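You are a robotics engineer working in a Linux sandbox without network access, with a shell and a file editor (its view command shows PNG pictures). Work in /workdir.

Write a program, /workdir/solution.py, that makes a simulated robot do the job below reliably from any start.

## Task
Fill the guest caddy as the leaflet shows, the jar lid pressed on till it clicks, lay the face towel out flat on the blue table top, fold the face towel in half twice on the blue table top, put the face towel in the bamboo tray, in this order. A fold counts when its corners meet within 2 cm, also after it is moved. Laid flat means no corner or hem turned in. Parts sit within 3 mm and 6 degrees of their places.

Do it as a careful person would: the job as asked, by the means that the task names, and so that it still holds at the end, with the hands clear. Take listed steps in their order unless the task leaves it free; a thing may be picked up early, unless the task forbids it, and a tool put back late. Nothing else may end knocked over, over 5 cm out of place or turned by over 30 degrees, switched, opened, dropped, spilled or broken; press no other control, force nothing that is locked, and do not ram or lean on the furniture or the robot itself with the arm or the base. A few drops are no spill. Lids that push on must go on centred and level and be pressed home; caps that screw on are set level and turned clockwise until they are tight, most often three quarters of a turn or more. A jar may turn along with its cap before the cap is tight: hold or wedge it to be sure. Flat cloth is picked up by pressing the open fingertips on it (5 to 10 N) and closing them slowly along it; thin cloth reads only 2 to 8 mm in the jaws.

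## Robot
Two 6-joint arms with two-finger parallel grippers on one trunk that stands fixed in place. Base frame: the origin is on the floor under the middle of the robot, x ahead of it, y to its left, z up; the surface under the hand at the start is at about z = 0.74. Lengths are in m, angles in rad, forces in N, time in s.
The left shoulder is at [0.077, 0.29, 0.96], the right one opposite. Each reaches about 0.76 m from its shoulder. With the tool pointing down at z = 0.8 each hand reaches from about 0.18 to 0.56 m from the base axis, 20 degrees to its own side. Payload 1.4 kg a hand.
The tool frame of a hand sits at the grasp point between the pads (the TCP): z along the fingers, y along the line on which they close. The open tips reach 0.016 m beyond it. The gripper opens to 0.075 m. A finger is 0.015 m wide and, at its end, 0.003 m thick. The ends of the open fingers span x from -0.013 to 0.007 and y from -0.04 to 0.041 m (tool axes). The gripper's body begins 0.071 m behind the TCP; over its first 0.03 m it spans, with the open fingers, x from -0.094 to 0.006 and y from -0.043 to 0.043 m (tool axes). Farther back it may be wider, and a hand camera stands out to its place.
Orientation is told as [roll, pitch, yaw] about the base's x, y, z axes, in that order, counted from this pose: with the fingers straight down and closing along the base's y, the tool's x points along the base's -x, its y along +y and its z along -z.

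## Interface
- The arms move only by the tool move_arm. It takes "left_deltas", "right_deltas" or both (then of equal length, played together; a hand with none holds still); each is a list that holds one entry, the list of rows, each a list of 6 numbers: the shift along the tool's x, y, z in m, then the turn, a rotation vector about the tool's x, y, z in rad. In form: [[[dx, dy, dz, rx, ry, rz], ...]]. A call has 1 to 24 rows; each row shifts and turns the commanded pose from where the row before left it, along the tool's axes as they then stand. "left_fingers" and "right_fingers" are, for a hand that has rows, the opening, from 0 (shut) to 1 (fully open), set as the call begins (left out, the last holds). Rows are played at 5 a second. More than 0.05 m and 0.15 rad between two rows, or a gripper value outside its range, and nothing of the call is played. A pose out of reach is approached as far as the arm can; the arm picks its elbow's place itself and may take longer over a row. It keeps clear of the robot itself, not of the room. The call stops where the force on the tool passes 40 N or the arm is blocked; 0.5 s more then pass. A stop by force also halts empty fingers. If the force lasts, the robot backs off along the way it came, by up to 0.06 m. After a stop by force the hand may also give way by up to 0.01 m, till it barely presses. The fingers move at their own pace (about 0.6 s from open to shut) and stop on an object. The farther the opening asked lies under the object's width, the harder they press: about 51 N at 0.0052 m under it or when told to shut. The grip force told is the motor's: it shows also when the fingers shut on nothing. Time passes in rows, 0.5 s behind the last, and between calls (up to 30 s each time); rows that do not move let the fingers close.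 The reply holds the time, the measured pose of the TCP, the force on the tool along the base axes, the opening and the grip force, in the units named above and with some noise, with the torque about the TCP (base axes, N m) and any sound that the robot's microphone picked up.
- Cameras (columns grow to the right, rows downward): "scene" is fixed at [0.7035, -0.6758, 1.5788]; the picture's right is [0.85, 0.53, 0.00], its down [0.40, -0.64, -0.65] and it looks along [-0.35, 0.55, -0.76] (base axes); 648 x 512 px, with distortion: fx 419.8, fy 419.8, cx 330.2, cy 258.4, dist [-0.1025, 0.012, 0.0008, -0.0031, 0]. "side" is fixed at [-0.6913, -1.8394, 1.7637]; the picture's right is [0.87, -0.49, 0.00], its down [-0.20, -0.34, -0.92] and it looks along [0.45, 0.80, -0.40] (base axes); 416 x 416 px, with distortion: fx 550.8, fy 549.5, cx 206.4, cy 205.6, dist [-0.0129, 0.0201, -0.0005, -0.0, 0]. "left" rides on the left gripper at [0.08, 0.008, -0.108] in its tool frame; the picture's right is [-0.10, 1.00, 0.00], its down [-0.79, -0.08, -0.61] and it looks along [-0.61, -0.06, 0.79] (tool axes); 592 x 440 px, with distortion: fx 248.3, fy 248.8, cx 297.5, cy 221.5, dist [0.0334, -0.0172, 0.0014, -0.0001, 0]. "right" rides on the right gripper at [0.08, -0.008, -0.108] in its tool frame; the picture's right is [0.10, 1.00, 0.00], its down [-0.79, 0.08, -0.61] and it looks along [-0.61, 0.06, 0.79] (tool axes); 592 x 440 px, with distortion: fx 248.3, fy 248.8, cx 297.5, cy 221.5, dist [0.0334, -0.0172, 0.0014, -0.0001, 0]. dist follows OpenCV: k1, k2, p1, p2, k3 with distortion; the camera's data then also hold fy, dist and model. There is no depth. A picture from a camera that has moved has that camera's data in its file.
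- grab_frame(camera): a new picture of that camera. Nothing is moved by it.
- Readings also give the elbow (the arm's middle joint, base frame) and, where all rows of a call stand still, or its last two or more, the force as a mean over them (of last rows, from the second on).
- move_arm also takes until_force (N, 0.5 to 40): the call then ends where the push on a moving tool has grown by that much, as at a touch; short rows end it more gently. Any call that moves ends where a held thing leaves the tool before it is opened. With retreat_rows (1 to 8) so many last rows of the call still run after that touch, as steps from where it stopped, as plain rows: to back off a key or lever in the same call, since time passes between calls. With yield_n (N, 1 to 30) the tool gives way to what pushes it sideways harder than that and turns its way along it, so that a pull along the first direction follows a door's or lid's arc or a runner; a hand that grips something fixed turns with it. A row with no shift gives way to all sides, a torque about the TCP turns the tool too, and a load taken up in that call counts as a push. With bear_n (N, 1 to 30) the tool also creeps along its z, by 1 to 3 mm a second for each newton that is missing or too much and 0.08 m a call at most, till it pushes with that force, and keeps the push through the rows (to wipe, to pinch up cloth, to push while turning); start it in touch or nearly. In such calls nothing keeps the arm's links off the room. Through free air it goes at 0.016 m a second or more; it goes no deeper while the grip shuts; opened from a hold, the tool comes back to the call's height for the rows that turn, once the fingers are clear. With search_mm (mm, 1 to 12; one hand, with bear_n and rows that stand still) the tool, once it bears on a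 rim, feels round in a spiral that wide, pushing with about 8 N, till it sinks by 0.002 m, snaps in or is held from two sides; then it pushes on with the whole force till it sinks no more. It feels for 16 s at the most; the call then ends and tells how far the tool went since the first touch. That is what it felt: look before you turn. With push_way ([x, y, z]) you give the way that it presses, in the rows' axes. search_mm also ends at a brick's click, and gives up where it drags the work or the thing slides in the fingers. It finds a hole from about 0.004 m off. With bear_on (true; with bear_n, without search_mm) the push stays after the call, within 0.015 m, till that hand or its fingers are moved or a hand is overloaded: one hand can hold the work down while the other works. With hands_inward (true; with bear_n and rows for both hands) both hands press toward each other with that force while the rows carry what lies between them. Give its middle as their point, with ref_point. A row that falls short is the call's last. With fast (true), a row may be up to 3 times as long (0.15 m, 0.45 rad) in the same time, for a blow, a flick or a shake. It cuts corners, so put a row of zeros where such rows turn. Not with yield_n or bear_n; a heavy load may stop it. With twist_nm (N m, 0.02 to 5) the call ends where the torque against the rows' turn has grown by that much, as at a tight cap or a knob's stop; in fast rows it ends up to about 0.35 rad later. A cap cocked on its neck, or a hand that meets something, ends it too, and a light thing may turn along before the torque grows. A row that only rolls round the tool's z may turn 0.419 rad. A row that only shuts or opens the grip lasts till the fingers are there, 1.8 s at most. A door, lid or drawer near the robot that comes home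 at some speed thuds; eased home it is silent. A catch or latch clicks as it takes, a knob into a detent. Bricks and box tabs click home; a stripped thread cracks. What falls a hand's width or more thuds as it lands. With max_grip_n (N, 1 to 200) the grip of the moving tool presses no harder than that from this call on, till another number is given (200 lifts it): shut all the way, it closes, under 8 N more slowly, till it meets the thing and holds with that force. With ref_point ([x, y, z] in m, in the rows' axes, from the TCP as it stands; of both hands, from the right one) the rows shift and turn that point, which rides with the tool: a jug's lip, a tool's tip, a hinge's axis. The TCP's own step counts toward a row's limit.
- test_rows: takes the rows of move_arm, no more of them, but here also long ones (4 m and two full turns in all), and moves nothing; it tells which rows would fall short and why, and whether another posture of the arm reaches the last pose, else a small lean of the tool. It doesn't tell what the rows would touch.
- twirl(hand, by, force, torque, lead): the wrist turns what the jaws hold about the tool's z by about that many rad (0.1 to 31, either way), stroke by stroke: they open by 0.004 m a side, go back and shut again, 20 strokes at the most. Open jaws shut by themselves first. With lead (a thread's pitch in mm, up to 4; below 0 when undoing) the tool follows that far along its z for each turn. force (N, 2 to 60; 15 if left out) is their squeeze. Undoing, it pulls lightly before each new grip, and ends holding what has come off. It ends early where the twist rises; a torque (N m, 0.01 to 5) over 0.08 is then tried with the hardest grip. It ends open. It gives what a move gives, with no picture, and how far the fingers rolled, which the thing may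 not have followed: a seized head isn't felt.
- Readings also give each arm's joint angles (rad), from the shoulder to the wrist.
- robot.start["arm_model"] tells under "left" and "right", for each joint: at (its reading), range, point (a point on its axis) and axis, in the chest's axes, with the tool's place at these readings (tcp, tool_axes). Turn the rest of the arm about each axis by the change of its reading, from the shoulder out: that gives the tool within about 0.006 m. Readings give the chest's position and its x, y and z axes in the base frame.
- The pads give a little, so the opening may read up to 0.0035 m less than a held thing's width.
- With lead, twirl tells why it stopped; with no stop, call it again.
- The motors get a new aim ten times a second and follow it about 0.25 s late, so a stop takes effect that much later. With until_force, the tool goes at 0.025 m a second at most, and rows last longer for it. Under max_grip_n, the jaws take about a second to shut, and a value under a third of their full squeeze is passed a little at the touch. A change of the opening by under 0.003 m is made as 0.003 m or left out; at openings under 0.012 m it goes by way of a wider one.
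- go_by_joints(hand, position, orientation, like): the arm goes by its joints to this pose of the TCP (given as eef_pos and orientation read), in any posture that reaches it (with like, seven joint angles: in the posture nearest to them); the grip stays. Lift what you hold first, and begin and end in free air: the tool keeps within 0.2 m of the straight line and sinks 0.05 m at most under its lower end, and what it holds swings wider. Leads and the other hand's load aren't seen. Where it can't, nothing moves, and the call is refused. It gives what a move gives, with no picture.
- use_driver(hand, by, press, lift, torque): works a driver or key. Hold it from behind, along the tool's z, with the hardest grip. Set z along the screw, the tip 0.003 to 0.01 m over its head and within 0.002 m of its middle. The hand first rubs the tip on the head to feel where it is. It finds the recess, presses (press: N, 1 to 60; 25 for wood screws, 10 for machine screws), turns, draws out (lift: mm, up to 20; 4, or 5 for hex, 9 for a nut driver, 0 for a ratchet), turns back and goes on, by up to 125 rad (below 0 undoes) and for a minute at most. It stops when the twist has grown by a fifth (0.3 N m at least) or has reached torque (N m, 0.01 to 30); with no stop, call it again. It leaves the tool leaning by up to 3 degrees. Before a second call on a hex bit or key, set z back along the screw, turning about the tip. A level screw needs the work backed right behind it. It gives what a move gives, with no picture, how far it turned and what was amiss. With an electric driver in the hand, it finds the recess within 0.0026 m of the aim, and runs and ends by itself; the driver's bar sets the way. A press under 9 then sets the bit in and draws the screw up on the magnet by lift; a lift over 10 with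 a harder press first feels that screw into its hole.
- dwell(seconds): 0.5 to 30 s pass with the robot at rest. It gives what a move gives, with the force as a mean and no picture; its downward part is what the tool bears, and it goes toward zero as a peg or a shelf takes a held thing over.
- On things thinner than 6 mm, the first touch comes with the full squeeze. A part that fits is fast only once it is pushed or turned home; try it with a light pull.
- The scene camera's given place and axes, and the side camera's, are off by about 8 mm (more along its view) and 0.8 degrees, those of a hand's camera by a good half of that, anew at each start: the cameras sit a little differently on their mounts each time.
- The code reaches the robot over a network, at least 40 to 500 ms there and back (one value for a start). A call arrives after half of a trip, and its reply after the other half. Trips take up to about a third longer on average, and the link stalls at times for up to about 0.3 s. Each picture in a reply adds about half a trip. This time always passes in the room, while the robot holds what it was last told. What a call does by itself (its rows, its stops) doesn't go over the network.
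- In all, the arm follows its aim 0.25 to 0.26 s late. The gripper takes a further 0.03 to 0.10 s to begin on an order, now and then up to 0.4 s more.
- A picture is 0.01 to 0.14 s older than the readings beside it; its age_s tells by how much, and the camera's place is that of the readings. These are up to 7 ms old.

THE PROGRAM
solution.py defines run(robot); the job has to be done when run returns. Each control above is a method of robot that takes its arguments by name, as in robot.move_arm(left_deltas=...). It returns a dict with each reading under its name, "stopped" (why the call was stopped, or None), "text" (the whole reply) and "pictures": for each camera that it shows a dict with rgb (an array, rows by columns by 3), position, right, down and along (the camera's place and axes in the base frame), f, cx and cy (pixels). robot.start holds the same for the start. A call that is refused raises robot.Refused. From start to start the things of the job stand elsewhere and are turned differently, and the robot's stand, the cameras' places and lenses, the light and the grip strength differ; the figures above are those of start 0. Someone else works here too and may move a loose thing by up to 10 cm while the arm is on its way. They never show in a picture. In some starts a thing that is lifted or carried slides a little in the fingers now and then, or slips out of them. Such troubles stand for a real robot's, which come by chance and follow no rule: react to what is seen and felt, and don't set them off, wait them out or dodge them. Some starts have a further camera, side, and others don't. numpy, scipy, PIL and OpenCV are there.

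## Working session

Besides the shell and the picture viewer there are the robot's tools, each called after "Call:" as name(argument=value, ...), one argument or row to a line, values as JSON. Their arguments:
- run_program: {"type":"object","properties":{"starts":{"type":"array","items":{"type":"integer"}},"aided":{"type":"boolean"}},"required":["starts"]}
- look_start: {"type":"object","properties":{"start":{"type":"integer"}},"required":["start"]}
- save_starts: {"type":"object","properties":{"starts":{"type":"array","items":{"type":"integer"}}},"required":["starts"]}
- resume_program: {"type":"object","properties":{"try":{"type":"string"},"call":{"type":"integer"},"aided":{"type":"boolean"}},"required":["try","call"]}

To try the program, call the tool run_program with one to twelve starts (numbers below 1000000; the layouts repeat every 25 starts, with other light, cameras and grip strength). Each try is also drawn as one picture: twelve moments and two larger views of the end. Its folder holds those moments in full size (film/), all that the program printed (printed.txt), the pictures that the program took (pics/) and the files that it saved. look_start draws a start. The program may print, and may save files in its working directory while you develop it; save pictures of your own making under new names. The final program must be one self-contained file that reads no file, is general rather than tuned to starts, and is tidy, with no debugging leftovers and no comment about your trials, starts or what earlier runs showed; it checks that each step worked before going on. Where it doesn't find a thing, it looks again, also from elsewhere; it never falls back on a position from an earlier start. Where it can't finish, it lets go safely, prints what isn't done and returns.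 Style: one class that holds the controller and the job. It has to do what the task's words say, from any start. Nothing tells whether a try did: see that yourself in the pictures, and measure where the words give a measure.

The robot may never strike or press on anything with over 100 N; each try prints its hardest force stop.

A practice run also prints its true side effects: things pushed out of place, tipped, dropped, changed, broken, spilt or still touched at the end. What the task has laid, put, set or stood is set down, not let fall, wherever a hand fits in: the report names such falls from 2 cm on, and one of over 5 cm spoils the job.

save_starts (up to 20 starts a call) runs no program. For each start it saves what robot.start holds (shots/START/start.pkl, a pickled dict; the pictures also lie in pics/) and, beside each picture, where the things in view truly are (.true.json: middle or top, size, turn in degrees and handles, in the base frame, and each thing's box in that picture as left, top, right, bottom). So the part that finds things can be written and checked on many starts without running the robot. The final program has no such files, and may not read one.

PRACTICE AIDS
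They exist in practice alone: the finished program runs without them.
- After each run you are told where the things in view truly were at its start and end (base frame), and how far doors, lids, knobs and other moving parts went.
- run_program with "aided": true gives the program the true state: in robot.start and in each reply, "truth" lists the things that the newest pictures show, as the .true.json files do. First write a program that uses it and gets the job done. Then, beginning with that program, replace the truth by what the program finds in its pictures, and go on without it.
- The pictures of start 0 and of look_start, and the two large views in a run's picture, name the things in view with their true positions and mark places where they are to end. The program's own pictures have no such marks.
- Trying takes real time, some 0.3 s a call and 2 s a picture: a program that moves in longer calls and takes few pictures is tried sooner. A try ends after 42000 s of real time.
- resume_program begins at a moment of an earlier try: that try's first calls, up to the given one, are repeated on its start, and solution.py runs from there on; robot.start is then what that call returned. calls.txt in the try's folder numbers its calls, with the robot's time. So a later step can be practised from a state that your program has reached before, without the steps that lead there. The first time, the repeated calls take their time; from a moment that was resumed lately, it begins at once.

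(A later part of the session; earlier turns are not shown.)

```bash
cd /workdir/dev; cat > e1.py <<'E'
from ed import edit
edit('src/35_cloth.py',
('# After no, one and two folds', 'PLAN =', '''# How the towel lies when flat, folded once, folded twice and stored: its sides, by how much they may
# be too short and too long, how far its outline may stray from them, how far its layers may end
# apart at the corners where they are free, and the level of its edges.
Lie = namedtuple("Lie", "sides short long stray free level")
FLAT = Lie((TOWEL, TOWEL), 0.015, 0.03, 0.0095, {}, CLOTH)
HALF = Lie((TOWEL, 0.147), 0.013, 0.018, 0.014, {2: 0.016, 3: 0.016}, CLOTH + 0.003)
QUARTER = Lie((0.15, 0.15), 0.02, 0.025, 0.016, {2: 0.019}, CLOTH + 0.008)
STORED = Lie((0.15, 0.15), 0.025, 0.03, 0.018, {1: 0.019}, CLOTH + 0.012)
'''),
('def neat_corners', 'def swung', '''def raggedness(cloth, corners, i):
    """How far the layers seem to end apart at a corner, by what is missing of that corner and by
    the steps in its outline."""
    sides = unit(corners[[i - 1, (i + 1) % 4]] - corners[i])
    local = (cloth.points - corners[i]) @ np.linalg.inv(sides)
    local = local[(np.abs(local) < 0.045).all(1)]
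    hull = cv2.convexHull(local.astype(np.float32))
    step = max(cv2.pointPolygonTest(hull, point, True) for point in local.tolist())
    return (local - local.min(0)).sum(1).min() + 2 * step


def neat_corners(cloth, lie, slack=0.0):
    """The corners, from near left by way of near right, of a towel that lies neatly so; else None."""
    shape = quadrangle(cloth)
    if (shape is None or cloth.seen.mean() < 0.9 or shape.misfit > lie.stray + slack
            or shape.missing.max() > 1.2 * lie.stray + slack):
        return None
    extra = shape.sides - np.tile(lie.sides, 2)
    if (extra.min() < -lie.short - slack or extra.max() > lie.long + slack
            or any(raggedness(cloth, shape.corners, i) > most + slack for i, most in lie.free.items())):
        return None
    return shape.corners


'''))
edit('src/70_towel.py',
('all(neat_corners(cloth, n) is None for n in range(3))', 'all(neat_corners(cloth, lie) is None for lie in (FLAT, HALF, QUARTER))'),
('''                view = self.look(hand)
                for corner in spot.corners:''', '''            if moved < 0.015:''', '''                view, shifts = self.look(hand), []
                for corner in spot.corners:
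                    with suppress(Trouble):
                        shifts.append(finder(view, corner) - corner.xy)
                if not shifts:
                    raise Trouble("the towel is not where it was seen")
                agree = norm(shifts[0] - shifts[-1]) < 0.018
                shift = np.mean(shifts, 0) if agree else min(shifts, key=norm)
                spot.tip, moved = spot.tip + at(shift, 0.0), max(moved, norm(shift))
                for corner in spot.corners:
                    corner.xy = corner.xy + shift
'''),
('    def scoop(', '    def edge_spot', '''    def scoop(self, spot, inward, layers, opening, deeper, shares=(0.7, 0.42, 0.0)):
        """The right hand takes all layers at an edge: the hand leans, and its lower finger slides
        along the table under the edge while the fingers shut, so much deeper than where the upper
        one came down.  Gives the way from the spot's corner to the fingers."""
        hand, thickness, (roll,) = "right", LAYER * layers, spot.attitude[2:]
        self.sight({hand: spot}, partial(square_corner, z=TABLE + thickness / 2 + 0.002), OPENING)
        p, axes = pose_of(spot)
        slide = opening * np.cos(roll) + deeper

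        def pose(share):
            lower = at(((1 - share) * slide - 0.008) * inward, 0.0 if share else 0.8 * thickness - 0.002)
            return p + lower + max(share * opening, 0.004) / 2 * np.sign(roll) * axes[:, 1], axes

        self.press_on({hand: pose(1.0)}, opening, 7.0, thickness + 0.004)
        for share in shares:
            q = reach(self.true_arm(hand), *pose(share))[0]
            way = q + self.give(hand, q, -7.0 * UP) - self.aims[hand]
            steps = np.minimum(np.arange(1, 4 if share else 5) / (3 if len(shares) > 1 else 2), 1.0)
            stop = self.play({hand: self.aims[hand] + np.outer(steps, way)}, {hand: share * opening},
                             max_grip_n=50.0)
            if stop:
                break
        if stop or not self.holds_cloth(hand, layers) or self.reading[hand + "_opening"] > 0.011:
            self.let_slip({hand: -0.8 * slide * inward})
            raise Trouble(stop or "missed a layer of the towel")
        return self.tip(hand)[:2] - spot.corners[0].xy

'''),
('''                    take = self.take_spot(hand, end, twist + over * np.pi / 2)
''', '''                    take = (cost < 1 or not over) and self.take_spot(hand, end, twist + over * np.pi / 2)
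'''),
('max(rim + 0.035 - 0.075', 'max(rim + 0.045 - 0.075'),
('''        middle = (ends[0].xy + ends[1].xy) / 2 + (0.001 + 0.001 * SIDE[hand]) * away
        for inset, twist in SIDE_HOLDS:
            spot = self.spot(hand, ends, at(middle + inset * inward, CLOTH), heading(inward) + twist,
                             pitches=(0.3, 0.45, 0.6, 0.7))
''', '''        middle = (ends[0].xy + ends[1].xy) / 2
        ends = [Record(xy=middle + 0.151 * unit(end.xy - middle), inward=end.inward) for end in ends]
        for inset, twist in SIDE_HOLDS:
            spot = self.spot(hand, ends, at(middle + 0.0025 * away + inset * inward, CLOTH),
                             heading(inward) + twist, pitches=(0.3, 0.45, 0.6, 0.7))
'''),
('    def fold_again(', '    def in_tray', '''    def fold_again(self, half, square, opening=0.048, roll=0.25, deeper=0.006, far=0.05, pushed=0.022,
                   shares=(0.7, 0.42, 0.0)):
        """The right hand turns the left half of the doubled towel over onto the right half."""
        hand, left = "right", unit(half[[0, 3]].sum(0) - half[1:3].sum(0))
        ahead = -turned_left(left)
        spot = self.edge_spot(half[3], -left, -ahead, far, -roll, opening)
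        bite, beside = self.scoop(spot, -left, 2, opening, deeper, shares) @ np.array([-left, ahead]).T
        goal, start = Record(xy=half[2], inward=unit(left - ahead)), self.tip(hand)

        def arc(shares):
            end = at(goal.xy + (beside + 0.001) * ahead + (bite - pushed) * left, TABLE + 0.02)
            return [start + share * (end - start) + 0.095 * np.sin(np.pi * share) * UP
                    for share in shares]

        def leaning(roll):
            return {hand: np.array([*spot.attitude[:2], roll])}

        put_roll = next((roll for roll in np.arange(0.85, 0.35, -0.1) if self.room(
            hand, tip_at(arc([1.0])[0], tool_axes(*leaning(roll)[hand])), 0.024, 0.0,
            self.solids()) > 0.003), 0.35)
        self.carry({hand: arc(np.linspace(0.05, 0.5, 10))}, leaning(0.25), 0.015)
        goal.xy = square_corner(self.look(hand), goal, HALF.level)
        self.carry({hand: arc(np.linspace(0.55, 1.0, 10))}, leaning(put_roll), 0.012)
        self.let_slip({hand: -(bite + 0.004) * left}, 0.024)
        return goal.xy + TOWEL / 2 * np.array([left - ahead, -ahead, 0 * ahead, left])

    def move_folded(self, quarter, middle, way, low, far=0.05, put_roll=0.7, opening=0.062, roll=0.38,
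                    deeper=-0.002, shares=(0.7, 0.42, 0.0)):
        """Lifts the folded towel by its open side and draws it out round a middle, so that the way
        leads from that side to the crease; the fingers let go so low over the table."""
        hand, left = "right", unit(quarter[[0, 3]].sum(0) - quarter[1:3].sum(0))
        spot = self.edge_spot(quarter[2], left, turned_left(left), far, roll, opening)
        bite, beside = self.scoop(spot, left, 4, opening, deeper, shares) @ np.array(
            [left, turned_left(left)]).T
        tip, hanging = self.tip(hand), 0.15 - bite
        self.carry({hand: [tip + at(far * left, height) for far, height in
                           ((0.02, 0.06), (0.07, hanging + 0.01), (0.09, hanging + 0.05))]},
                   {hand: spot.attitude * [1, 1, 0.5]}, 0.015)
        end = middle + (bite - 0.074) * way + (beside - 0.074) * turned_left(way)

        def lead(stations, roll, step, **options):
            self.carry({hand: [at(end + share * hanging * way, TABLE + height)
                               for share, height in stations]},
                       {hand: np.array([heading(way) - np.pi / 2, spot.attitude[1], roll])}, step,
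                       **options)

        lead([(1.07, hanging + 0.06)], 0.3, 0.02, rest=3)
        lead([(1.07, hanging + 0.03), (0.84, 0.9 * hanging), (0.37, 0.47 * hanging),
              (0.13, low + 0.008), (0.0, low)], put_roll, 0.012)
        self.let_slip({hand: -(bite + 0.006) * way})
        return middle + 0.085 * np.array([[-1, 1], [-1, -1], [1, -1], [1, 1]])

    def even_out(self, quarter, square):
        """Lays the folded towel down anew: as it hangs, its layers slide into line."""
        left = unit(quarter[[0, 3]].sum(0) - quarter[1:3].sum(0))
        return self.move_folded(quarter, quarter.mean(0) + 0.02 * left, left, 0.022)

    def put_in_tray(self, quarter, square):
        hand, above = "right", self.things["tray"].p + [-0.07, 0.0, 0.22]
        self.travel({hand: self.lifted(hand, (above, tool_axes(0.0, 0.1)), 0.0)}, OPENING)
        if "tray" not in self.look(hand).landmarks:
            del self.things["tray"]
            self.find(["tray"], [hand])
        tray = self.things["tray"]
        ahead = yawed(wrap(heading(tray.axes[:, 0]), np.pi / 2))[:2, 0]
        return self.move_folded(quarter, tray.p[:2] - 0.01 * ahead, ahead, 0.027)

'''),
('    def in_tray', '    def shake_open', '''    def off_tray(self, cloth):
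        """How far each point of the outline lies outside the tray's rim."""
        tray = self.things["tray"]
        return np.abs((cloth.points - tray.p[:2]) @ tray.axes[:2, :2]).max(1) - SHAPES["tray"].size[0]

    def in_place(self, cloth, lie, slack):
        """Whether the towel is in the tray when stored, and else wholly on the table."""
        if lie is STORED:
            return self.off_tray(cloth).max() < 0.003 + slack
        overhang = (self.table_front or 0.0) - cloth.points[:, 0].min()
        return max(overhang - 0.005, -self.off_tray(cloth).min()) < 4 * slack + 0.01 * (lie is not FLAT)

'''),
('way = np.array([-1.0 if self.in_tray(cloth) else 1.0, -1.0])', 'way = np.array([np.sign(self.off_tray(cloth).mean()), -1.0])'),
('        steps = (self.fold_once', None, '''        steps = (self.fold_once, self.fold_again, self.even_out, self.put_in_tray)
        square = self.towel_place()
        points, done, tries = square + [0.04, 0.0], 0, 0
        for look in range(60):
            lie, slack = (FLAT, HALF, QUARTER, QUARTER, STORED)[done], 0.0002 * max(look - 25, 0)
            try:
                cloth = self.see_towel(points, lie.level)
                points, corners = cloth.points[::20], neat_corners(cloth, lie, slack)
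                if corners is not None and self.in_place(cloth, lie, slack) and tries < 3:
                    if lie is STORED:
                        return
                    tries, self.hems_tried = tries + 1, []
                    points = steps[done](corners, square)
                    done, tries = done + 1, 0
                    continue
                points = square = self.towel_place()
                done, tries = 0, 0
                (self.spread_out if lie is FLAT else self.shake_open)(cloth, square)
            except Trouble as trouble:
                print("Towel:", trouble)
                self.put_cloth_down(square)
        raise Trouble("the towel is not folded and in the tray")
'''))
E
python e1.py; cat ../src/00_head.py; grep -n '"tray"' ../src/20_shapes.py; grep -n "table_front" ../src/*.py; grep -n "ring(" ../src/*.py | head
```

```text
"""Fills the guest caddy, then lays the face towel flat, folds it twice and puts it in the tray.

All poses are in the base frame.  The arms' readings and the cameras' mounts are a few degrees
off, so one Kalman filter learns their errors from the outlines of the caddy and the tray; each
grasp and each insertion is then aimed from a picture taken just before it.
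"""
from contextlib import suppress
from functools import partial
from itertools import permutations, product
from types import SimpleNamespace as Record

import cv2
import numpy as np
from scipy.ndimage import gaussian_filter, gaussian_filter1d, map_coordinates, maximum_filter1d
from scipy.spatial.distance import cdist
from scipy.spatial.transform import Rotation

TABLE = 0.74
UP = np.array([0.0, 0.0, 1.0])
OPENING = 0.075
HANDS = ("left", "right")
SIDE = {"left": 1.0, "right": -1.0}
OTHER = {"left": "right", "right": "left"}


class Trouble(Exception):
    """A step that cannot be done as things stand."""
38:    "tray": shape(["wood"], [[ring(0.105, 0.105, 0.011, z) for z in (0.0, 0.022)]],
../src/50_core.py:60:        self.table_front = self.leaflet = self.heap = None
../src/57_plan.py:80:        return max(self.table_front or 0.0, STAND.half[0] - 0.02)
../src/60_find.py:26:            self.table_front = front[:, 0].max()
../src/60_find.py:126:                if self.leaflet is None or self.table_front is None:
../src/70_towel.py:37:        edge = self.table_front or self.things["tray"].p[0] - SHAPES["tray"].size[0]
../src/70_towel.py:487:        overhang = (self.table_front or 0.0) - cloth.points[:, 0].min()
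../src/10_geom.py:67:def ring(half_x, half_y, corner, z, count=32):
../src/10_geom.py:76:    return ring(radius, radius, radius, z)
../src/20_shapes.py:33:    "caddy": shape(["wood"], [[ring(0.048, 0.13, 0.0, z, 4) for z in (0.0, 0.022)]],
../src/20_shapes.py:35:                   lines=[ring(0.048, 0.13, 0.0, 0.022, 4)]
../src/20_shapes.py:36:                   + [ring(*size, 0.0205)[::-1] + [0, SEATS[part][0], 0]
../src/20_shapes.py:38:    "tray": shape(["wood"], [[ring(0.105, 0.105, 0.011, z) for z in (0.0, 0.022)]],
../src/20_shapes.py:40:                  lines=[ring(0.105, 0.105, 0.011, 0.022), ring(0.1, 0.1, 0.007, 0.022)[::-1]]),
../src/20_shapes.py:41:    "dish": shape(["white"], [[ring(0.0359, 0.0259, 0.003, z, 16) for z in (0.001, 0.0253)]],
../src/20_shapes.py:43:    "soap": shape(["pink"], [[ring(0.0279 - d, 0.0184 - d, 0.0065 - d, z, 16) for d, z in
../src/57_plan.py:30:    def bearing(self, hand, p):
```

```bash
cd /workdir/dev; cat > e1.py <<'E'
from ed import edit
edit('src/00_head.py',('from contextlib import suppress\n','from collections import namedtuple\nfrom contextlib import suppress\n'))
edit('src/70_towel.py',('hand, thickness, (roll,) = "right", LAYER * layers, spot.attitude[2:]','hand, thickness, roll = "right", LAYER * layers, spot.attitude[2]'))
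edit('dev/xw.py',("fold_again='f2', put_in_tray","fold_again='f2', even_out='even', put_in_tray"),
("after('scoop', ('f2', 'tray')); after('carry', ('f2', 'tray'))","after('scoop', ('f2', 'even', 'tray')); after('carry', ('f2', 'even', 'tray'))"),
("[n for n in range(3) if neat_corners(cl, n) is not None]","[n for n, lie in enumerate((FLAT, HALF, QUARTER, STORED)) if neat_corners(cl, lie) is not None]"),
('''misfit {im(q.misfit)}" if q''','''misfit {im(q.misfit)} rag {[im(raggedness(cl, q.corners, i)) for i in (1, 2, 3)] if q.missing.max() < .03 else ''}" if q'''))
E
python e1.py
cat > x24.py <<'E'
# whole jobs and towel cycles with randomised scoops
T_END = 980
RNG = [None]
def pick(*v): return v[RNG[0].integers(len(v))]
_see2 = GuestCaddyJob.see_towel
def see_towel(J, *a):
    if _T[0] > T_END + 130 * (STEP[0] in ('f2', 'even', 'tray')): raise SystemError('limit')
    return _see2(J, *a)
GuestCaddyJob.see_towel = see_towel
_f2, _mf, _scoop, _even = GuestCaddyJob.fold_again, GuestCaddyJob.move_folded, GuestCaddyJob.scoop, GuestCaddyJob.even_out
def fold_again(J, *a):
    k = dict(shares=pick((0.0,), (0.7, 0.42, 0.0)), deeper=pick(0.002, 0.01), pushed=pick(0.018, 0.026)); log('VARIANT f2', k)
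    return _f2(J, *a, **k)
def move_folded(J, *a):
    o, r = pick((0.058, 0.42), (0.066, 0.34))
    k = dict(shares=pick((0.0,), (0.7, 0.42, 0.0)), opening=o, roll=r); log('VARIANT move', k)
    return _mf(J, *a, **k)
def scoop(J, spot, inward, *a):
    r = _scoop(J, spot, inward, *a); log('BITE', im([r @ inward, r @ turned_left(inward)]), 'pitch', spot.attitude[1], 'corner', im(spot.corners[0].xy)); return r
GuestCaddyJob.fold_again, GuestCaddyJob.move_folded, GuestCaddyJob.scoop = fold_again, move_folded, scoop
def even_twice(J, quarter, square):
    points = _even(J, quarter, square)
    quarter = neat_corners(J.see_towel(points, QUARTER.level), QUARTER)
    return points if quarter is None else _even(J, quarter, square)
def main(robot):
    n = start_number(robot); LIMIT[0] = 100; RNG[0] = np.random.default_rng(n)
    if n % 25 in (1, 6, 15):
        J = towel_job(robot); GuestCaddyJob.even_out = even_twice
        while True:
            J.do_towel(); rel(J, 'END')
            if _T[0] > T_END - 330: break
            with suppress(Trouble): J.shake_open(J.see_towel(J.things['tray'].p[:2] + ring(0.1, 0.1, 0.0, 0.0, 4)[:, :2], STORED.level), J.towel_place())
        J.park(*HANDS)
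    else:
        J = GuestCaddyJob(robot)
        try: J.do_job()
        finally: rel(J, 'END'); log('PARTS', [n + in_seat(J, n)[1:] for n in SEATS])
run = tapped(main)
E
cd ..; dev/build.sh dev/spy.py dev/xw.py dev/x24.py; cd dev; sed -i 's/for f in (J.fold_once,J.fold_again,J.put_in_tray)/for f in (J.fold_once,J.fold_again,J.even_out,J.put_in_tray)/; s/try: pts=f(pts,sq); pts=np.roll(pts,-np.argmin(pts@\[1,-1\]),0)/try: old=pts; pts=f(pts,sq); pts=np.roll(pts,-np.argmin(pts@[1,-1]),0) if f!=J.even_out else old+.02*unit(old[0]-old[1])/' t_dry.py; time python t_dry.py 1 3 5 7 12 15 17 19 21 22
```

```text
2646 solution.py
1 front 0.255 near [0.29 0.  ] [ 0.29 -0.29]
    fold_once l p0.3 r p0.3 l2:0.3 r7:0.2 [0.70 -0.50] r9:0.1 gap 0.048 rows 87 cpu 1.8
    fold_agai r p0.15 [0.75] gap 0.300 rows 72 cpu 1.2
    even_out r p0.0 [0.70] gap 0.447 rows 78 cpu 1.1
    put_in_tr r p0.0 [0.70] gap 0.449 rows 97 cpu 1.4
3 front 0.155 near [0.3  0.09] [ 0.27 -0.2 ]
    fold_once l p0.3 r p0.3 r3:0.3 [0.70 -0.70] l8:0.1 gap 0.062 rows 95 cpu 1.7
    fold_agai r p0.6 [0.75] gap 0.168 rows 76 cpu 1.2
    even_out r p0.0 r0:0.1 r1:0.2 r2:0.1 [0.70] r4:0.1 gap 0.349 rows 82 cpu 1.2
    put_in_tr r p0.0 r0:0.1 r1:0.2 [0.70] r4:0.3 gap 0.359 rows 98 cpu 1.6
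5 front 0.305 near [0.34 0.1 ] [ 0.34 -0.2 ]
    fold_once l p0.3 r p0.3 l2:0.1 r3:0.2 [0.70 -0.70] gap 0.087 rows 89 cpu 1.8
    fold_agai r p0.45 [0.75] gap 0.210 rows 75 cpu 1.2
    even_out r p0.0 r0:0.1 r1:0.1 r2:0.1 [0.70] r4:0.1 gap 0.397 rows 81 cpu 1.2
    put_in_tr r p0.0 r0:0.1 r1:0.1 [0.70] gap 0.401 rows 99 cpu 1.4
7 front 0.205 near [ 0.24 -0.05] [ 0.24 -0.35]
    fold_once l p0.3 r p0.3 l2:0.3 r7:0.1 [0.70 -0.60] r9:0.3 gap 0.088 rows 94 cpu 2.8
    fold_agai r p0.0 [0.85] r3:0.2 gap 0.335 rows 71 cpu 1.2
    even_out r p0.0 [0.70] gap 0.483 rows 78 cpu 1.2
    put_in_tr r p0.0 [0.70] gap 0.485 rows 98 cpu 1.5
12 front 0.205 near [0.24 0.15] [ 0.24 -0.15]
    fold_once l p0.3 r p0.3 r3:0.3 [0.70 -0.70] l8:0.1 gap 0.069 rows 95 cpu 1.7
    fold_agai r p0.6 [0.65] gap 0.168 rows 76 cpu 1.2
    even_out r p0.0 r0:0.1 r1:0.2 r2:0.2 [0.70] r4:0.1 gap 0.351 rows 82 cpu 1.2
    put_in_tr r p0.0 r0:0.1 r1:0.2 [0.70] r4:0.1 gap 0.359 rows 98 cpu 1.5
15 front 0.155 near [0.28 0.11] [ 0.28 -0.18]
    fold_once l pNone l pNone l pNone l pNone l pNone l pNone l pNone l pNone l p0.3 r p0.3 r3:0.3 [0.70 -0.70] l8:0.1 gap 0.067 rows 93 cpu 1.8
    fold_agai r p0.6 [0.75] gap 0.167 rows 76 cpu 1.2
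    even_out r p0.0 r0:0.1 r1:0.2 r2:0.1 [0.70] r4:0.1 gap 0.349 rows 82 cpu 1.2
    put_in_tr r p0.0 r0:0.1 r1:0.2 [0.70] r4:0.3 gap 0.359 rows 98 cpu 1.6
17 front 0.155 near [0.28 0.01] [ 0.28 -0.29]
    fold_once l pNone l pNone l pNone l p0.3 r p0.3 l2:0.1 r7:0.1 [0.70 -0.60] r9:0.1 gap 0.062 rows 90 cpu 1.8
    fold_agai r p0.3 [0.75] gap 0.252 rows 74 cpu 1.3
    even_out r p0.0 [0.70] gap 0.411 rows 79 cpu 1.3
    put_in_tr r p0.0 [0.70] r4:0.3 gap 0.413 rows 97 cpu 1.6
19 front 0.305 near [ 0.34 -0.05] [ 0.34 -0.34]
    fold_once l p0.6 r p0.3 l2:0.2 [0.70 -0.70] r9:0.1 gap 0.089 rows 85 cpu 1.7
    fold_agai r p0.0 [0.85] r3:0.2 gap 0.348 rows 72 cpu 1.1
    even_out r p0.0 [0.70] gap 0.488 rows 78 cpu 1.1
    put_in_tr r p0.0 r2:0.2 [0.70] gap 0.488 rows 101 cpu 1.5
21 front 0.255 near [0.29 0.15] [ 0.29 -0.15]
    fold_once l p0.3 r p0.3 r3:0.3 [0.70 -0.70] l8:0.1 gap 0.070 rows 92 cpu 1.8
    fold_agai r p0.6 [0.65] gap 0.167 rows 76 cpu 1.4
    even_out r p0.0 r0:0.1 r1:0.2 r2:0.1 [0.70] r4:0.1 gap 0.349 rows 82 cpu 1.5
    put_in_tr r p0.0 r0:0.1 r1:0.2 [0.70] gap 0.359 rows 100 cpu 1.6
22 front 0.305 near [0.34 0.  ] [ 0.34 -0.29]
    fold_once l p0.3 r p0.3 l2:0.3 r7:0.1 [0.70 -0.60] r9:0.1 gap 0.088 rows 87 cpu 1.8
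    fold_agai r p0.15 [0.75] gap 0.313 rows 73 cpu 1.0
    even_out r p0.0 [0.70] gap 0.456 rows 78 cpu 0.9
    put_in_tr r p0.0 r2:0.1 [0.70] gap 0.458 rows 100 cpu 1.2
real	1m29.594s
user	1m19.953s
sys	0m9.765s
```

```bash
cd /workdir/dev; cat > e1.py <<'E'
from lib import *
out=[]
for R in pickle.load(open('/tmp/half.pkl','rb')):
    q=quadrangle(R['cl']); t=R['t']
    if q is None: continue
    d=norm(t[:,None,:2]-t[:,:2]); w=np.sort(d,1)[:,1].max()*1e3 if R['kind']=='f1' else d.max()*1e3
    lie=dict(f1=HALF,f2=QUARTER,tray=STORED)[R['kind']]
    if q.missing.max()>.03: continue
    out.append('%s %3d %s %s'%(R['kind'],w,'Y' if neat_corners(R['cl'],lie) is not None else '-',','.join('%.0f'%(1e3*raggedness(R['cl'],q.corners,i)) for i in lie.free)))
print('; '.join(sorted(out)))
E
python e1.py
```

```text
f1   4 Y 7,9; f1   5 Y 10,7; f1   5 Y 5,5; f1   6 Y 11,7; f1   6 Y 9,8; f1   7 Y 10,6; f1   7 Y 12,7; f1   7 Y 13,8; f1   7 Y 7,5; f1   7 Y 9,9; f1   8 Y 13,7; f1   8 Y 6,10; f1   9 Y 10,5; f1   9 Y 11,7; f1   9 Y 12,9; f1   9 Y 14,7; f1   9 Y 14,8; f1   9 Y 4,6; f1   9 Y 7,10; f1   9 Y 9,8; f1   9 Y 9,8; f1  10 Y 11,9; f1  10 Y 13,10; f1  10 Y 13,8; f1  11 Y 7,6; f1  12 Y 10,8; f1  12 Y 16,7; f1  13 Y 10,8; f1  13 Y 6,9; f1  13 Y 9,15; f1  14 Y 16,10; f1  15 Y 10,5; f1  15 Y 14,5; f1  15 Y 15,15; f1  17 - 20,14; f1  19 - 21,9; f1  24 - 25,13; f1  25 - 10,35; f1  25 - 25,8; f1  27 - 26,10; f1  33 - 9,37; f1  40 - 38,28; f1  41 - 8,17; f1  42 - 11,35; f1  46 - 16,24; f1  46 - 9,21; f1  47 - 11,27; f1  49 - 19,26; f1  50 - 15,23; f2  16 Y 7; f2  20 Y 14; f2  20 Y 8; f2  25 - 20; f2  35 Y 7; f2  36 - 24; f2  65 - 43; f2  82 - 9; f2 131 - 43; f2 194 - 6; f2 203 - 8; f2 224 - 8; f2 225 - 8; f2 291 - 7; f2 295 - 7; f2 295 - 9; f2 297 - 6; f2 297 - 7; f2 298 - 14; f2 298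 - 7; f2 298 - 8; f2 299 - 14; f2 300 - 13; f2 300 - 13; f2 300 - 13; f2 301 - 14; f2 301 - 7; f2 302 - 13; f2 302 - 13; f2 302 - 8; f2 303 - 13; f2 303 - 6; f2 305 - 13; tray  11 Y 13; tray  13 Y 10; tray  24 - 20; tray  31 Y 7; tray  35 Y 9; tray  36 Y 12; tray  37 Y 7; tray  62 Y 8; tray  63 Y 6; tray 130 Y 6; tray 131 Y 6; tray 131 Y 6; tray 180 - 22
```

```bash
cd /workdir; dev/build.sh dev/spy.py dev/xw.py dev/x24.py; python dev/smoke.py 053_start126 40 2>&1 | tail -5 | cut -c1-200
```

```text
2646 solution.py

Traceback (most recent call last):
SystemError: smoke done
```

Call:
run_program(
  starts=[153,155,167,169,170,172,251,276,256,281,240,265],
  aided=true,
)

```text
start 153: the program ran to its end; ended at 1028 s after 543 calls; force stops 0; side effects: none; picture: runs/055_start153/film.png
truly, at the start (base frame, m): tooth mug middle [0.283, 0.421, 0.782], turned 94.0 degrees; balm jar middle [0.324, 0.348, 0.767], turned 14.0 degrees; soap dish middle [0.31, 0.159, 0.753], turned -7.0 degrees; lotion bottle middle [0.242, 0.086, 0.784], turned -118.0 degrees; guest soap middle [0.23, 0.29, 0.751], turned 10.0 degrees; jar lid middle [0.292, 0.515, 0.747], turned 51.0 degrees; face towel middle [0.388, 0.011, 0.76], its own corners [[0.429, 0.119, 0.743], [0.445, -0.023, 0.743], [0.453, -0.076, 0.749], [0.249, 0.05, 0.748]], 35% lying open; blue table top top [0.53, 0.03, 0.74], turned -90.0 degrees; bamboo tray top [0.355, -0.32, 0.745], turned -90.0 degrees; guest caddy middle [0.43, 0.34, 0.751], turned -90.0 degrees; bamboo tray middle [0.355, -0.32, 0.751], turned -90.0 degrees; leaflet middle [0.617, 0.28, 0.873], turned -95.0 degrees
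truly, at the end (base frame, m): tooth mug middle [0.429, 0.433, 0.79], turned 119.0 degrees; balm jar middle [0.429, 0.374, 0.775], turned 3.0 degrees; soap dish middle [0.429, 0.31, 0.761], turned -90.0 degrees; lotion bottle middle [0.43, 0.247, 0.792], turned -98.0 degrees; guest soap middle [0.43, 0.31, 0.775], turned 88.0 degrees; jar lid middle [0.429, 0.374, 0.802], turned 19.0 degrees; face towel middle [0.379, -0.046, 0.747], its own corners [[0.266, -0.219, 0.767], [0.455, 0.001, 0.753], [0.397, 0.036, 0.743], [0.531, -0.121, 0.749]], 61% lying open; blue table top top [0.53, 0.03, 0.74], turned -90.0 degrees; bamboo tray top [0.351, -0.329, 0.745], turned -92.0 degrees; bamboo tray middle [0.351, -0.329, 0.751], turned -92.0 degrees; guest caddy middle [0.43, 0.34, 0.751], turned -90.0 degrees; leaflet middle [0.617, 0.28, 0.873], turned -95.0 degrees
                                            ^^^^^^^^^^^^^^^^^^^^^^^^^^
SystemError: limit

start 155: the program ran to its end; ended at 1011 s after 547 calls; force stops 0; side effects: none; picture: runs/055_start155/film.png
truly, at the start (base frame, m): tooth mug middle [0.503, 0.474, 0.782], turned 108.0 degrees; balm jar middle [0.437, 0.261, 0.767], turned 117.0 degrees; soap dish middle [0.465, 0.056, 0.753], turned 84.0 degrees; lotion bottle middle [0.424, 0.136, 0.784], turned 97.0 degrees; guest soap middle [0.595, 0.512, 0.751], turned 34.0 degrees; jar lid middle [0.36, 0.222, 0.747], turned -13.0 degrees; face towel middle [0.608, -0.051, 0.761], its own corners [[0.676, 0.053, 0.743], [0.651, -0.096, 0.743], [0.648, -0.149, 0.746], [0.486, 0.02, 0.748]], 33% lying open; blue table top top [0.68, -0.02, 0.74], turned -90.0 degrees; bamboo tray top [0.505, -0.37, 0.745], turned -90.0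 degrees; guest caddy middle [0.58, 0.29, 0.751], turned -90.0 degrees
truly, at the end (base frame, m): tooth mug middle [0.579, 0.384, 0.79], turned 108.0 degrees; balm jar middle [0.579, 0.324, 0.775], turned 115.0 degrees; soap dish middle [0.58, 0.26, 0.761], turned 90.0 degrees; lotion bottle middle [0.581, 0.196, 0.792], turned 99.0 degrees; guest soap middle [0.579, 0.26, 0.775], turned -88.0 degrees; jar lid middle [0.579, 0.324, 0.802], turned 4.0 degrees; face towel middle [0.486, -0.046, 0.743], its own corners [[0.632, 0.101, 0.743], [0.344, 0.099, 0.757], [0.336, -0.189, 0.749], [0.628, -0.196, 0.743]], 98% lying open; blue table top top [0.68, -0.02, 0.74], turned -90.0 degrees; bamboo tray top [0.505, -0.37, 0.745], turned -90.0 degrees; bamboo tray middle [0.505, -0.37, 0.751], turned -90.0 degrees; guest caddy middle [0.58, 0.29, 0.751], turned -90.0 degrees
Caddy: the soap is not between the fingers
Caddy: the caddy does not stay in sight
Towel: the right hand cannot reach [ 0.659 -0.137  0.798]
Towel: missed the towel
                                            ^^^^^^^^^^^^^^^^^^^^^^^^^^
SystemError: limit

start 167: the program ran to its end; ended at 987 s after 501 calls; force stops 0; side effects: none; picture: runs/055_start167/film.png
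truly, at the start (base frame, m): tooth mug middle [0.318, 0.429, 0.782], turned 77.0 degrees; balm jar middle [0.219, 0.012, 0.767], turned 111.0 degrees; soap dish middle [0.4, 0.019, 0.753], turned 29.0 degrees; lotion bottle middle [0.276, 0.305, 0.784], turned 39.0 degrees; guest soap middle [0.273, 0.158, 0.751], turned -150.0 degrees; jar lid middle [0.206, 0.251, 0.747], turned 155.0 degrees; face towel middle [0.491, -0.131, 0.761], its own corners [[0.516, -0.013, 0.743], [0.539, -0.163, 0.743], [0.546, -0.219, 0.748], [0.359, -0.08, 0.748]], 33% lying open; blue table top top [0.53, -0.07, 0.74], turned -90.0 degrees; bamboo tray top [0.355, -0.42, 0.745], turned -90.0 degrees; guest caddy middle [0.43, 0.24, 0.751], turned -90.0 degrees; leaflet middle [0.617, 0.292, 0.873], turned -96.0 degrees; bamboo tray middle [0.355, -0.42, 0.751], turned -90.0 degrees
truly, at the end (base frame, m): tooth mug middle [0.429, 0.334, 0.79], turned 21.0 degrees; balm jar middle [0.429, 0.274, 0.775], turned -179.0 degrees; soap dish middle [0.429, 0.209, 0.761], turned 90.0 degrees; lotion bottle middle [0.43, 0.145, 0.792], turned 28.0 degrees; guest soap middle [0.43, 0.209, 0.775], turned -90.0 degrees; jar lid middle [0.429, 0.274, 0.802], turned -143.0 degrees; face towel middle [0.371, -0.152, 0.753], its own corners [[0.373, -0.156, 0.75], [0.478, -0.051, 0.743], [0.423, -0.019, 0.743], [0.225, -0.164, 0.743]], 46% lying open; blue table top top [0.53, -0.07, 0.74], turned -90.0 degrees; bamboo tray top [0.355, -0.42, 0.745], turned -90.0 degrees; bamboo tray middle [0.355, -0.42, 0.751], turned -90.0 degrees; guest caddy middle [0.43, 0.24, 0.751], turned -90.0 degrees; leaflet middle [0.617, 0.292, 0.873], turned -96.0 degrees
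                                            ^^^^^^^^^^^^^^^^^^^^^^^^^^
SystemError: limit

start 169: the program ran to its end; ended at 981 s after 516 calls; force stops 0; side effects: none; picture: runs/055_start169/film.png
truly, at the start (base frame, m): tooth mug middle [0.393, 0.108, 0.782], turned -100.0 degrees; balm jar middle [0.497, -0.1, 0.767], turned -79.0 degrees; soap dish middle [0.46, 0.018, 0.753], turned -122.0 degrees; lotion bottle middle [0.432, -0.077, 0.784], turned 73.0 degrees; guest soap middle [0.36, 0.19, 0.751], turned 4.0 degrees; jar lid middle [0.371, 0.323, 0.747], turned 70.0 degrees; face towel middle [0.562, -0.273, 0.76], its own corners [[0.584, -0.156, 0.743], [0.615, -0.299, 0.743], [0.628, -0.35, 0.747], [0.421, -0.234, 0.747]], 34% lying open; blue table top top [0.68, -0.17, 0.74], turned -90.0 degrees; bamboo tray top [0.505, -0.52, 0.745], turned -90.0 degrees; bamboo tray middle [0.505, -0.52, 0.751], turned -90.0 degrees
truly, at the end (base frame, m): tooth mug middle [0.58, 0.234, 0.79], turned -110.0 degrees; balm jar middle [0.58, 0.174, 0.775], turned -72.0 degrees; soap dish middle [0.579, 0.11, 0.761], turned -90.0 degrees; lotion bottle middle [0.579, 0.046, 0.792], turned 83.0 degrees; guest soap middle [0.579, 0.11, 0.775], turned 89.0 degrees; jar lid middle [0.58, 0.174, 0.802], turned 64.0 degrees; face towel middle [0.394, -0.173, 0.748], its own corners [[0.563, -0.21, 0.743], [0.314, -0.359, 0.743], [0.447, -0.134, 0.743], [0.39, 0.026, 0.746]], 69% lying open; blue table top top [0.68, -0.17, 0.74], turned -90.0 degrees; bamboo tray top [0.505, -0.52, 0.745], turned -90.0 degrees; bamboo tray middle [0.505, -0.52, 0.751], turned -90.0 degrees; guest caddy middle [0.58, 0.14, 0.751], turned -90.0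 degrees
                                            ^^^^^^^^^^^^^^^^^^^^^^^^^^
SystemError: limit

start 170: the program ran to its end; ended at 999 s after 549 calls; force stops 0; side effects: none; picture: runs/055_start170/film.png
truly, at the start (base frame, m): tooth mug middle [0.396, 0.48, 0.782], turned 78.0 degrees; balm jar middle [0.297, 0.269, 0.767], turned -46.0 degrees; soap dish middle [0.277, 0.061, 0.753], turned 148.0 degrees; lotion bottle middle [0.303, 0.159, 0.784], turned -59.0 degrees; guest soap middle [0.235, 0.339, 0.751], turned 100.0 degrees; jar lid middle [0.274, 0.459, 0.747], turned -105.0 degrees; face towel middle [0.35, -0.113, 0.761], its own corners [[0.384, 0.002, 0.743], [0.405, -0.148, 0.743], [0.409, -0.201, 0.747], [0.215, -0.067, 0.746]], 34% lying open; blue table top top [0.53, -0.02, 0.74], turned -90.0 degrees; bamboo tray top [0.355, -0.37, 0.745], turned -90.0 degrees; guest caddy middle [0.43, 0.29, 0.751], turned -90.0 degrees; bamboo tray middle [0.355, -0.37, 0.751], turned -90.0 degrees; leaflet middle [0.721, 0.281, 0.873], turned -87.0 degrees
truly, at the end (base frame, m): tooth mug middle [0.429, 0.383, 0.79], turned 29.0 degrees; balm jar middle [0.429, 0.324, 0.775], turned -62.0 degrees; soap dish middle [0.43, 0.259, 0.761], turned 89.0 degrees; lotion bottle middle [0.429, 0.196, 0.792], turned -43.0 degrees; guest soap middle [0.431, 0.257, 0.775], turned 91.0 degrees; jar lid middle [0.429, 0.324, 0.802], turned -172.0 degrees; face towel middle [0.373, -0.074, 0.756], its own corners [[0.339, -0.07, 0.743], [0.313, 0.036, 0.804], [0.488, -0.028, 0.748], [0.292, -0.218, 0.765]], 38% lying open; blue table top top [0.53, -0.02, 0.74], turned -90.0 degrees; bamboo tray top [0.355, -0.37, 0.745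], turned -90.0 degrees; bamboo tray middle [0.355, -0.37, 0.751], turned -90.0 degrees; guest caddy middle [0.43, 0.29, 0.751], turned -90.0 degrees
                                            ^^^^^^^^^^^^^^^^^^^^^^^^^^
SystemError: limit

start 172: the program ran to its end; ended at 1027 s after 512 calls; force stops 0; side effects: none; picture: runs/055_start172/film.png
truly, at the start (base frame, m): tooth mug middle [0.509, 0.397, 0.782], turned -148.0 degrees; balm jar middle [0.465, 0.228, 0.767], turned -82.0 degrees; soap dish middle [0.382, 0.166, 0.753], turned -118.0 degrees; lotion bottle middle [0.409, -0.053, 0.784], turned -62.0 degrees; guest soap middle [0.451, 0.303, 0.751], turned -56.0 degrees; jar lid middle [0.359, 0.295, 0.747], turned 161.0 degrees; face towel middle [0.512, -0.163, 0.761], its own corners [[0.564, -0.047, 0.743], [0.557, -0.204, 0.743], [0.56, -0.257, 0.744], [0.383, -0.108, 0.749]], 33% lying open; blue table top top [0.68, -0.12, 0.74], turned -90.0 degrees; bamboo tray top [0.505, -0.47, 0.745], turned -90.0 degrees; bamboo tray middle [0.505, -0.47, 0.751], turned -90.0 degrees
truly, at the end (base frame, m): tooth mug middle [0.579, 0.284, 0.79], turned 175.0 degrees; balm jar middle [0.58, 0.225, 0.775], turned -80.0 degrees; soap dish middle [0.579, 0.16, 0.761], turned -90.0 degrees; lotion bottle middle [0.579, 0.097, 0.792], turned -49.0 degrees; guest soap middle [0.581, 0.159, 0.775], turned -90.0 degrees; jar lid middle [0.58, 0.225, 0.802], turned 153.0 degrees; face towel middle [0.407, -0.172, 0.746], its own corners [[0.47, -0.319, 0.743], [0.469, -0.025, 0.743], [0.48, -0.028, 0.748], [0.469, -0.323, 0.751]], 51% lying open; blue table top top [0.68, -0.12, 0.74], turned -90.0 degrees; bamboo tray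 top [0.505, -0.47, 0.745], turned -90.0 degrees; bamboo tray middle [0.505, -0.47, 0.751], turned -90.0 degrees; guest caddy middle [0.58, 0.19, 0.751], turned -90.0 degrees
Caddy: the soap is not right in its seat
Caddy: the left hand cannot reach [0.585 0.16  0.821]
Towel: missed a layer of the towel
                                            ^^^^^^^^^^^^^^^^^^^^^^^^^^
SystemError: limit

start 251: the program ran to its end; ended at 987 s after 525 calls; force stops 0; side effects: gs tray was pushed out of place; picture: runs/055_start251/film.png
truly, at the start (base frame, m): tooth mug middle [0.414, 0.314, 0.782], turned -97.0 degrees; balm jar middle [0.301, 0.327, 0.767], turned -106.0 degrees; soap dish middle [0.385, 0.088, 0.753], turned -152.0 degrees; lotion bottle middle [0.445, 0.168, 0.784], turned -90.0 degrees; guest soap middle [0.39, 0.394, 0.751], turned -112.0 degrees; jar lid middle [0.341, 0.194, 0.747], turned -49.0 degrees; face towel middle [0.511, -0.2, 0.762], its own corners [[0.58, -0.107, 0.743], [0.553, -0.245, 0.743], [0.546, -0.296, 0.744], [0.394, -0.121, 0.749]], 31% lying open; blue table top top [0.63, -0.12, 0.74], turned -90.0 degrees; bamboo tray top [0.455, -0.47, 0.745], turned -90.0 degrees; bamboo tray middle [0.455, -0.47, 0.751], turned -90.0 degrees; guest caddy middle [0.53, 0.19, 0.751], turned -90.0 degrees
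truly, at the end (base frame, m): tooth mug middle [0.414, 0.314, 0.782], turned -97.0 degrees; balm jar middle [0.301, 0.327, 0.767], turned -106.0 degrees; soap dish middle [0.385, 0.088, 0.753], turned -152.0 degrees; lotion bottle middle [0.445, 0.168, 0.784], turned -90.0 degrees; guest soap middle [0.39, 0.394, 0.751], turned -112.0 degrees; jar lid middle [0.341, 0.194, 0.747], turned -49.0 degrees; face towel middle [0.429, -0.125, 0.753], its own corners [[0.304, -0.289, 0.753], [0.405, -0.123, 0.743], [0.611, -0.036, 0.745], [0.38, -0.108, 0.743]], 47% lying open; blue table top top [0.63, -0.12, 0.74], turned -90.0 degrees; bamboo tray top [0.35, -0.33, 0.745], turned -65.0 degrees; bamboo tray middle [0.35, -0.33, 0.751], turned -65.0 degrees; guest caddy middle [0.53, 0.19, 0.751], turned -90.0 degrees
Towel: missed a layer of the towel
Towel: stopped in row 3 (right hand): the held thing left the tool; the commanded pose is now the measured one
Towel: missed a layer of the towel
Towel: the towel is not where it was seen
                                            ^^^^^^^^^^^^^^^^^^^^^^^^^^
SystemError: limit

start 276: the program ran to its end; ended at 986 s after 500 calls; force stops 0; side effects: none; picture: runs/055_start276/film.png
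truly, at the start (base frame, m): tooth mug middle [0.414, 0.314, 0.782], turned -97.0 degrees; balm jar middle [0.301, 0.327, 0.767], turned -106.0 degrees; soap dish middle [0.385, 0.088, 0.753], turned -152.0 degrees; lotion bottle middle [0.445, 0.168, 0.784], turned -90.0 degrees; guest soap middle [0.39, 0.394, 0.751], turned -112.0 degrees; jar lid middle [0.341, 0.194, 0.747], turned -49.0 degrees; face towel middle [0.511, -0.2, 0.762], its own corners [[0.58, -0.107, 0.743], [0.553, -0.245, 0.743], [0.546, -0.296, 0.744], [0.394, -0.121, 0.749]], 31% lying open; blue table top top [0.63, -0.12, 0.74], turned -90.0 degrees; bamboo tray top [0.455, -0.47, 0.745], turned -90.0 degrees; guest caddy middle [0.53, 0.19, 0.751], turned -90.0 degrees; bamboo tray middle [0.455, -0.47, 0.751], turned -90.0 degrees
truly, at the end (base frame, m): tooth mug middle [0.414, 0.314, 0.782], turned -97.0 degrees; balm jar middle [0.301, 0.327, 0.767], turned -106.0 degrees; soap dish middle [0.385, 0.088, 0.753], turned -152.0 degrees; lotion bottle middle [0.445, 0.168, 0.784], turned -90.0 degrees; guest soap middle [0.39, 0.394, 0.751], turned -112.0 degrees; jar lid middle [0.341, 0.194, 0.747], turned -49.0 degrees; face towel middle [0.411, -0.132, 0.754], its own corners [[0.363, -0.024, 0.743], [0.298, -0.286, 0.768], [0.332, -0.048, 0.751], [0.549, -0.121, 0.749]], 43% lying open; blue table top top [0.63, -0.12, 0.74], turned -90.0 degrees; bamboo tray top [0.455, -0.47, 0.745], turned -90.0 degrees; bamboo tray middle [0.455, -0.47, 0.751], turned -90.0 degrees; guest caddy middle [0.53, 0.19, 0.751], turned -90.0 degrees
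Towel: missed a layer of the towel
Towel: missed a layer of the towel
Towel: missed a layer of the towel
Towel: missed the towel
                                            ^^^^^^^^^^^^^^^^^^^^^^^^^^
SystemError: limit

start 256: the program ran to its end; ended at 984 s after 417 calls; force stops 0; side effects: none; picture: runs/055_start256/film.png
truly, at the start (base frame, m): tooth mug middle [0.426, 0.554, 0.782], turned 162.0 degrees; balm jar middle [0.328, 0.45, 0.767], turned 18.0 degrees; soap dish middle [0.294, 0.345, 0.753], turned 9.0 degrees; lotion bottle middle [0.255, 0.212, 0.784], turned -48.0 degrees; guest soap middle [0.258, 0.562, 0.751], turned 3.0 degrees; jar lid middle [0.385, 0.342, 0.747], turned -173.0 degrees; face towel middle [0.525, -0.006, 0.761], its own corners [[0.555, 0.11, 0.743], [0.57, -0.038, 0.743], [0.578, -0.097, 0.748], [0.406, 0.057, 0.749]], 33% lying open; blue table top top [0.58, 0.03, 0.74], turned -90.0 degrees; bamboo tray top [0.405, -0.32, 0.745], turned -90.0 degrees; bamboo tray middle [0.405, -0.32, 0.751], turned -90.0 degrees; guest caddy middle [0.48, 0.34, 0.751], turned -90.0 degrees
truly, at the end (base frame, m): tooth mug middle [0.426, 0.554, 0.782], turned 162.0 degrees; balm jar middle [0.328, 0.45, 0.767], turned 18.0 degrees; soap dish middle [0.294, 0.345, 0.753], turned 9.0 degrees; lotion bottle middle [0.255, 0.212, 0.784], turned -48.0 degrees; guest soap middle [0.258, 0.562, 0.751], turned 3.0 degrees; jar lid middle [0.385, 0.342, 0.747], turned -173.0 degrees; face towel middle [0.424, -0.03, 0.747], its own corners [[0.439, 0.13, 0.743], [0.526, -0.153, 0.743], [0.531, -0.152, 0.748], [0.448, 0.127, 0.759]], 52% lying open; blue table top top [0.58, 0.03, 0.74], turned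 -90.0 degrees; bamboo tray top [0.405, -0.32, 0.745], turned -90.0 degrees; bamboo tray middle [0.405, -0.32, 0.751], turned -90.0 degrees; guest caddy middle [0.48, 0.34, 0.751], turned -90.0 degrees; leaflet middle [0.671, 0.308, 0.873], turned -93.0 degrees
Towel: the towel is not where it was seen
Towel: the towel is not where it was seen
Towel: the towel is not where it was seen
Towel: the towel is not where it was seen
                                            ^^^^^^^^^^^^^^^^^^^^^^^^^^
SystemError: limit

start 281: the program ran to its end; ended at 1011 s after 499 calls; force stops 0; side effects: none; picture: runs/055_start281/film.png
truly, at the start (base frame, m): tooth mug middle [0.426, 0.554, 0.782], turned 162.0 degrees; balm jar middle [0.328, 0.45, 0.767], turned 18.0 degrees; soap dish middle [0.294, 0.345, 0.753], turned 9.0 degrees; lotion bottle middle [0.255, 0.212, 0.784], turned -48.0 degrees; guest soap middle [0.258, 0.562, 0.751], turned 3.0 degrees; jar lid middle [0.385, 0.342, 0.747], turned -173.0 degrees; face towel middle [0.525, -0.006, 0.761], its own corners [[0.555, 0.11, 0.743], [0.57, -0.038, 0.743], [0.578, -0.097, 0.748], [0.406, 0.057, 0.749]], 33% lying open; bamboo tray top [0.405, -0.32, 0.745], turned -90.0 degrees; guest caddy middle [0.48, 0.34, 0.751], turned -90.0 degrees; leaflet middle [0.671, 0.308, 0.873], turned -93.0 degrees; bamboo tray middle [0.405, -0.32, 0.751], turned -90.0 degrees
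truly, at the end (base frame, m): tooth mug middle [0.426, 0.554, 0.782], turned 162.0 degrees; balm jar middle [0.328, 0.45, 0.767], turned 18.0 degrees; soap dish middle [0.294, 0.345, 0.753], turned 9.0 degrees; lotion bottle middle [0.255, 0.212, 0.784], turned -48.0 degrees; guest soap middle [0.258, 0.562, 0.751], turned 3.0 degrees; jar lid middle [0.385, 0.342, 0.747], turned -173.0 degrees; face towel middle [0.371, -0.022, 0.743], its own corners [[0.504, 0.136, 0.743], [0.222, 0.105, 0.759], [0.235, -0.178, 0.744], [0.526, -0.161, 0.743]], 100% lying open; blue table top top [0.58, 0.03, 0.74], turned -90.0 degrees; bamboo tray top [0.405, -0.32, 0.745], turned -90.0 degrees; bamboo tray middle [0.405, -0.32, 0.751], turned -90.0 degrees; guest caddy middle [0.48, 0.34, 0.751], turned -90.0 degrees
Towel: missed the towel
Towel: missed a layer of the towel
Towel: stopped in row 3 (right hand): the held thing left the tool; the commanded pose is now the measured one
Towel: missed a layer of the towel
Towel: missed a layer of the towel
                                            ^^^^^^^^^^^^^^^^^^^^^^^^^^
SystemError: limit

start 240: the program ran to its end; ended at 1017 s after 521 calls; force stops 0; side effects: none; picture: runs/055_start240/film.png
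truly, at the start (base frame, m): tooth mug middle [0.229, 0.432, 0.782], turned -3.0 degrees; balm jar middle [0.325, 0.409, 0.767], turned -77.0 degrees; soap dish middle [0.297, 0.264, 0.753], turned -113.0 degrees; lotion bottle middle [0.22, 0.306, 0.784], turned -90.0 degrees; guest soap middle [0.224, 0.524, 0.751], turned -160.0 degrees; jar lid middle [0.39, 0.57, 0.747], turned -75.0 degrees; face towel middle [0.419, 0.001, 0.76], its own corners [[0.451, 0.113, 0.743], [0.476, -0.032, 0.743], [0.484, -0.084, 0.749], [0.282, 0.04, 0.748]], 35% lying open; blue table top top [0.53, 0.03, 0.74], turned -90.0 degrees; bamboo tray top [0.355, -0.32, 0.745], turned -90.0 degrees; guest caddy middle [0.43, 0.34, 0.751], turned -90.0 degrees; leaflet middle [0.688, 0.348, 0.873], turned -107.0 degrees; bamboo tray middle [0.355, -0.32, 0.751], turned -90.0 degrees
truly, at the end (base frame, m): tooth mug middle [0.229, 0.432, 0.782], turned -3.0 degrees; balm jar middle [0.325, 0.409, 0.767], turned -77.0 degrees; soap dish middle [0.297, 0.264, 0.753], turned -113.0 degrees; lotion bottle middle [0.22, 0.306, 0.784], turned -90.0 degrees; guest soap middle [0.224, 0.524, 0.751], turned -160.0 degrees; jar lid middle [0.39, 0.57, 0.747], turned -75.0 degrees; face towel middle [0.37, -0.043, 0.752], its own corners [[0.468, -0.072, 0.755], [0.386, -0.152, 0.743], [0.412, -0.091, 0.755], [0.257, 0.119, 0.778]], 41% lying open; blue table top top [0.53, 0.03, 0.74], turned -90.0 degrees; bamboo tray top [0.355, -0.32, 0.745], turned -90.0 degrees; bamboo tray middle [0.355, -0.32, 0.751], turned -90.0 degrees; guest caddy middle [0.43, 0.34, 0.751], turned -90.0 degrees
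Towel: the towel is not where it was seen
Towel: stopped in row 3 (right hand): the held thing left the tool; the commanded pose is now the measured one
Towel: stopped in row 5 (right hand): the held thing left the tool; the commanded pose is now the measured one
                                            ^^^^^^^^^^^^^^^^^^^^^^^^^^
SystemError: limit

start 265: the program ran to its end; ended at 1023 s after 515 calls; force stops 0; side effects: none; picture: runs/055_start265/film.png
truly, at the start (base frame, m): tooth mug middle [0.229, 0.432, 0.782], turned -3.0 degrees; balm jar middle [0.325, 0.409, 0.767], turned -77.0 degrees; soap dish middle [0.297, 0.264, 0.753], turned -113.0 degrees; lotion bottle middle [0.22, 0.306, 0.784], turned -90.0 degrees; guest soap middle [0.224, 0.524, 0.751], turned -160.0 degrees; jar lid middle [0.39, 0.57, 0.747], turned -75.0 degrees; face towel middle [0.419, 0.001, 0.76], its own corners [[0.451, 0.113, 0.743], [0.476, -0.032, 0.743], [0.484, -0.084, 0.749], [0.282, 0.04, 0.748]], 35% lying open; blue table top top [0.53, 0.03, 0.74], turned -90.0 degrees; bamboo tray top [0.355, -0.32, 0.745], turned -90.0 degrees; bamboo tray middle [0.355, -0.32, 0.751], turned -90.0 degrees; guest caddy middle [0.43, 0.34, 0.751], turned -90.0 degrees
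truly, at the end (base frame, m): tooth mug middle [0.229, 0.432, 0.782], turned -3.0 degrees; balm jar middle [0.325, 0.409, 0.767], turned -77.0 degrees; soap dish middle [0.297, 0.264, 0.753], turned -113.0 degrees; lotion bottle middle [0.22, 0.306, 0.784], turned -90.0 degrees; guest soap middle [0.224, 0.524, 0.751], turned -160.0 degrees; jar lid middle [0.39, 0.57, 0.747], turned -75.0 degrees; face towel middle [0.415, -0.053, 0.745], its own corners [[0.578, 0.07, 0.743], [0.534, -0.223, 0.743], [0.323, -0.178, 0.743], [0.293, 0.112, 0.743]], 92% lying open; blue table top top [0.53, 0.03, 0.74], turned -90.0 degrees; bamboo tray top [0.355, -0.32, 0.745], turned -90.0 degrees; bamboo tray middle [0.355, -0.32, 0.751], turned -90.0 degrees; guest caddy middle [0.43, 0.34, 0.751], turned -90.0 degrees
Towel: missed the towel
Towel: missed the towel
Towel: missed the towel
Towel: right hand out of reach, approached as far as the arm can
                                            ^^^^^^^^^^^^^^^^^^^^^^^^^^
SystemError: limit
```

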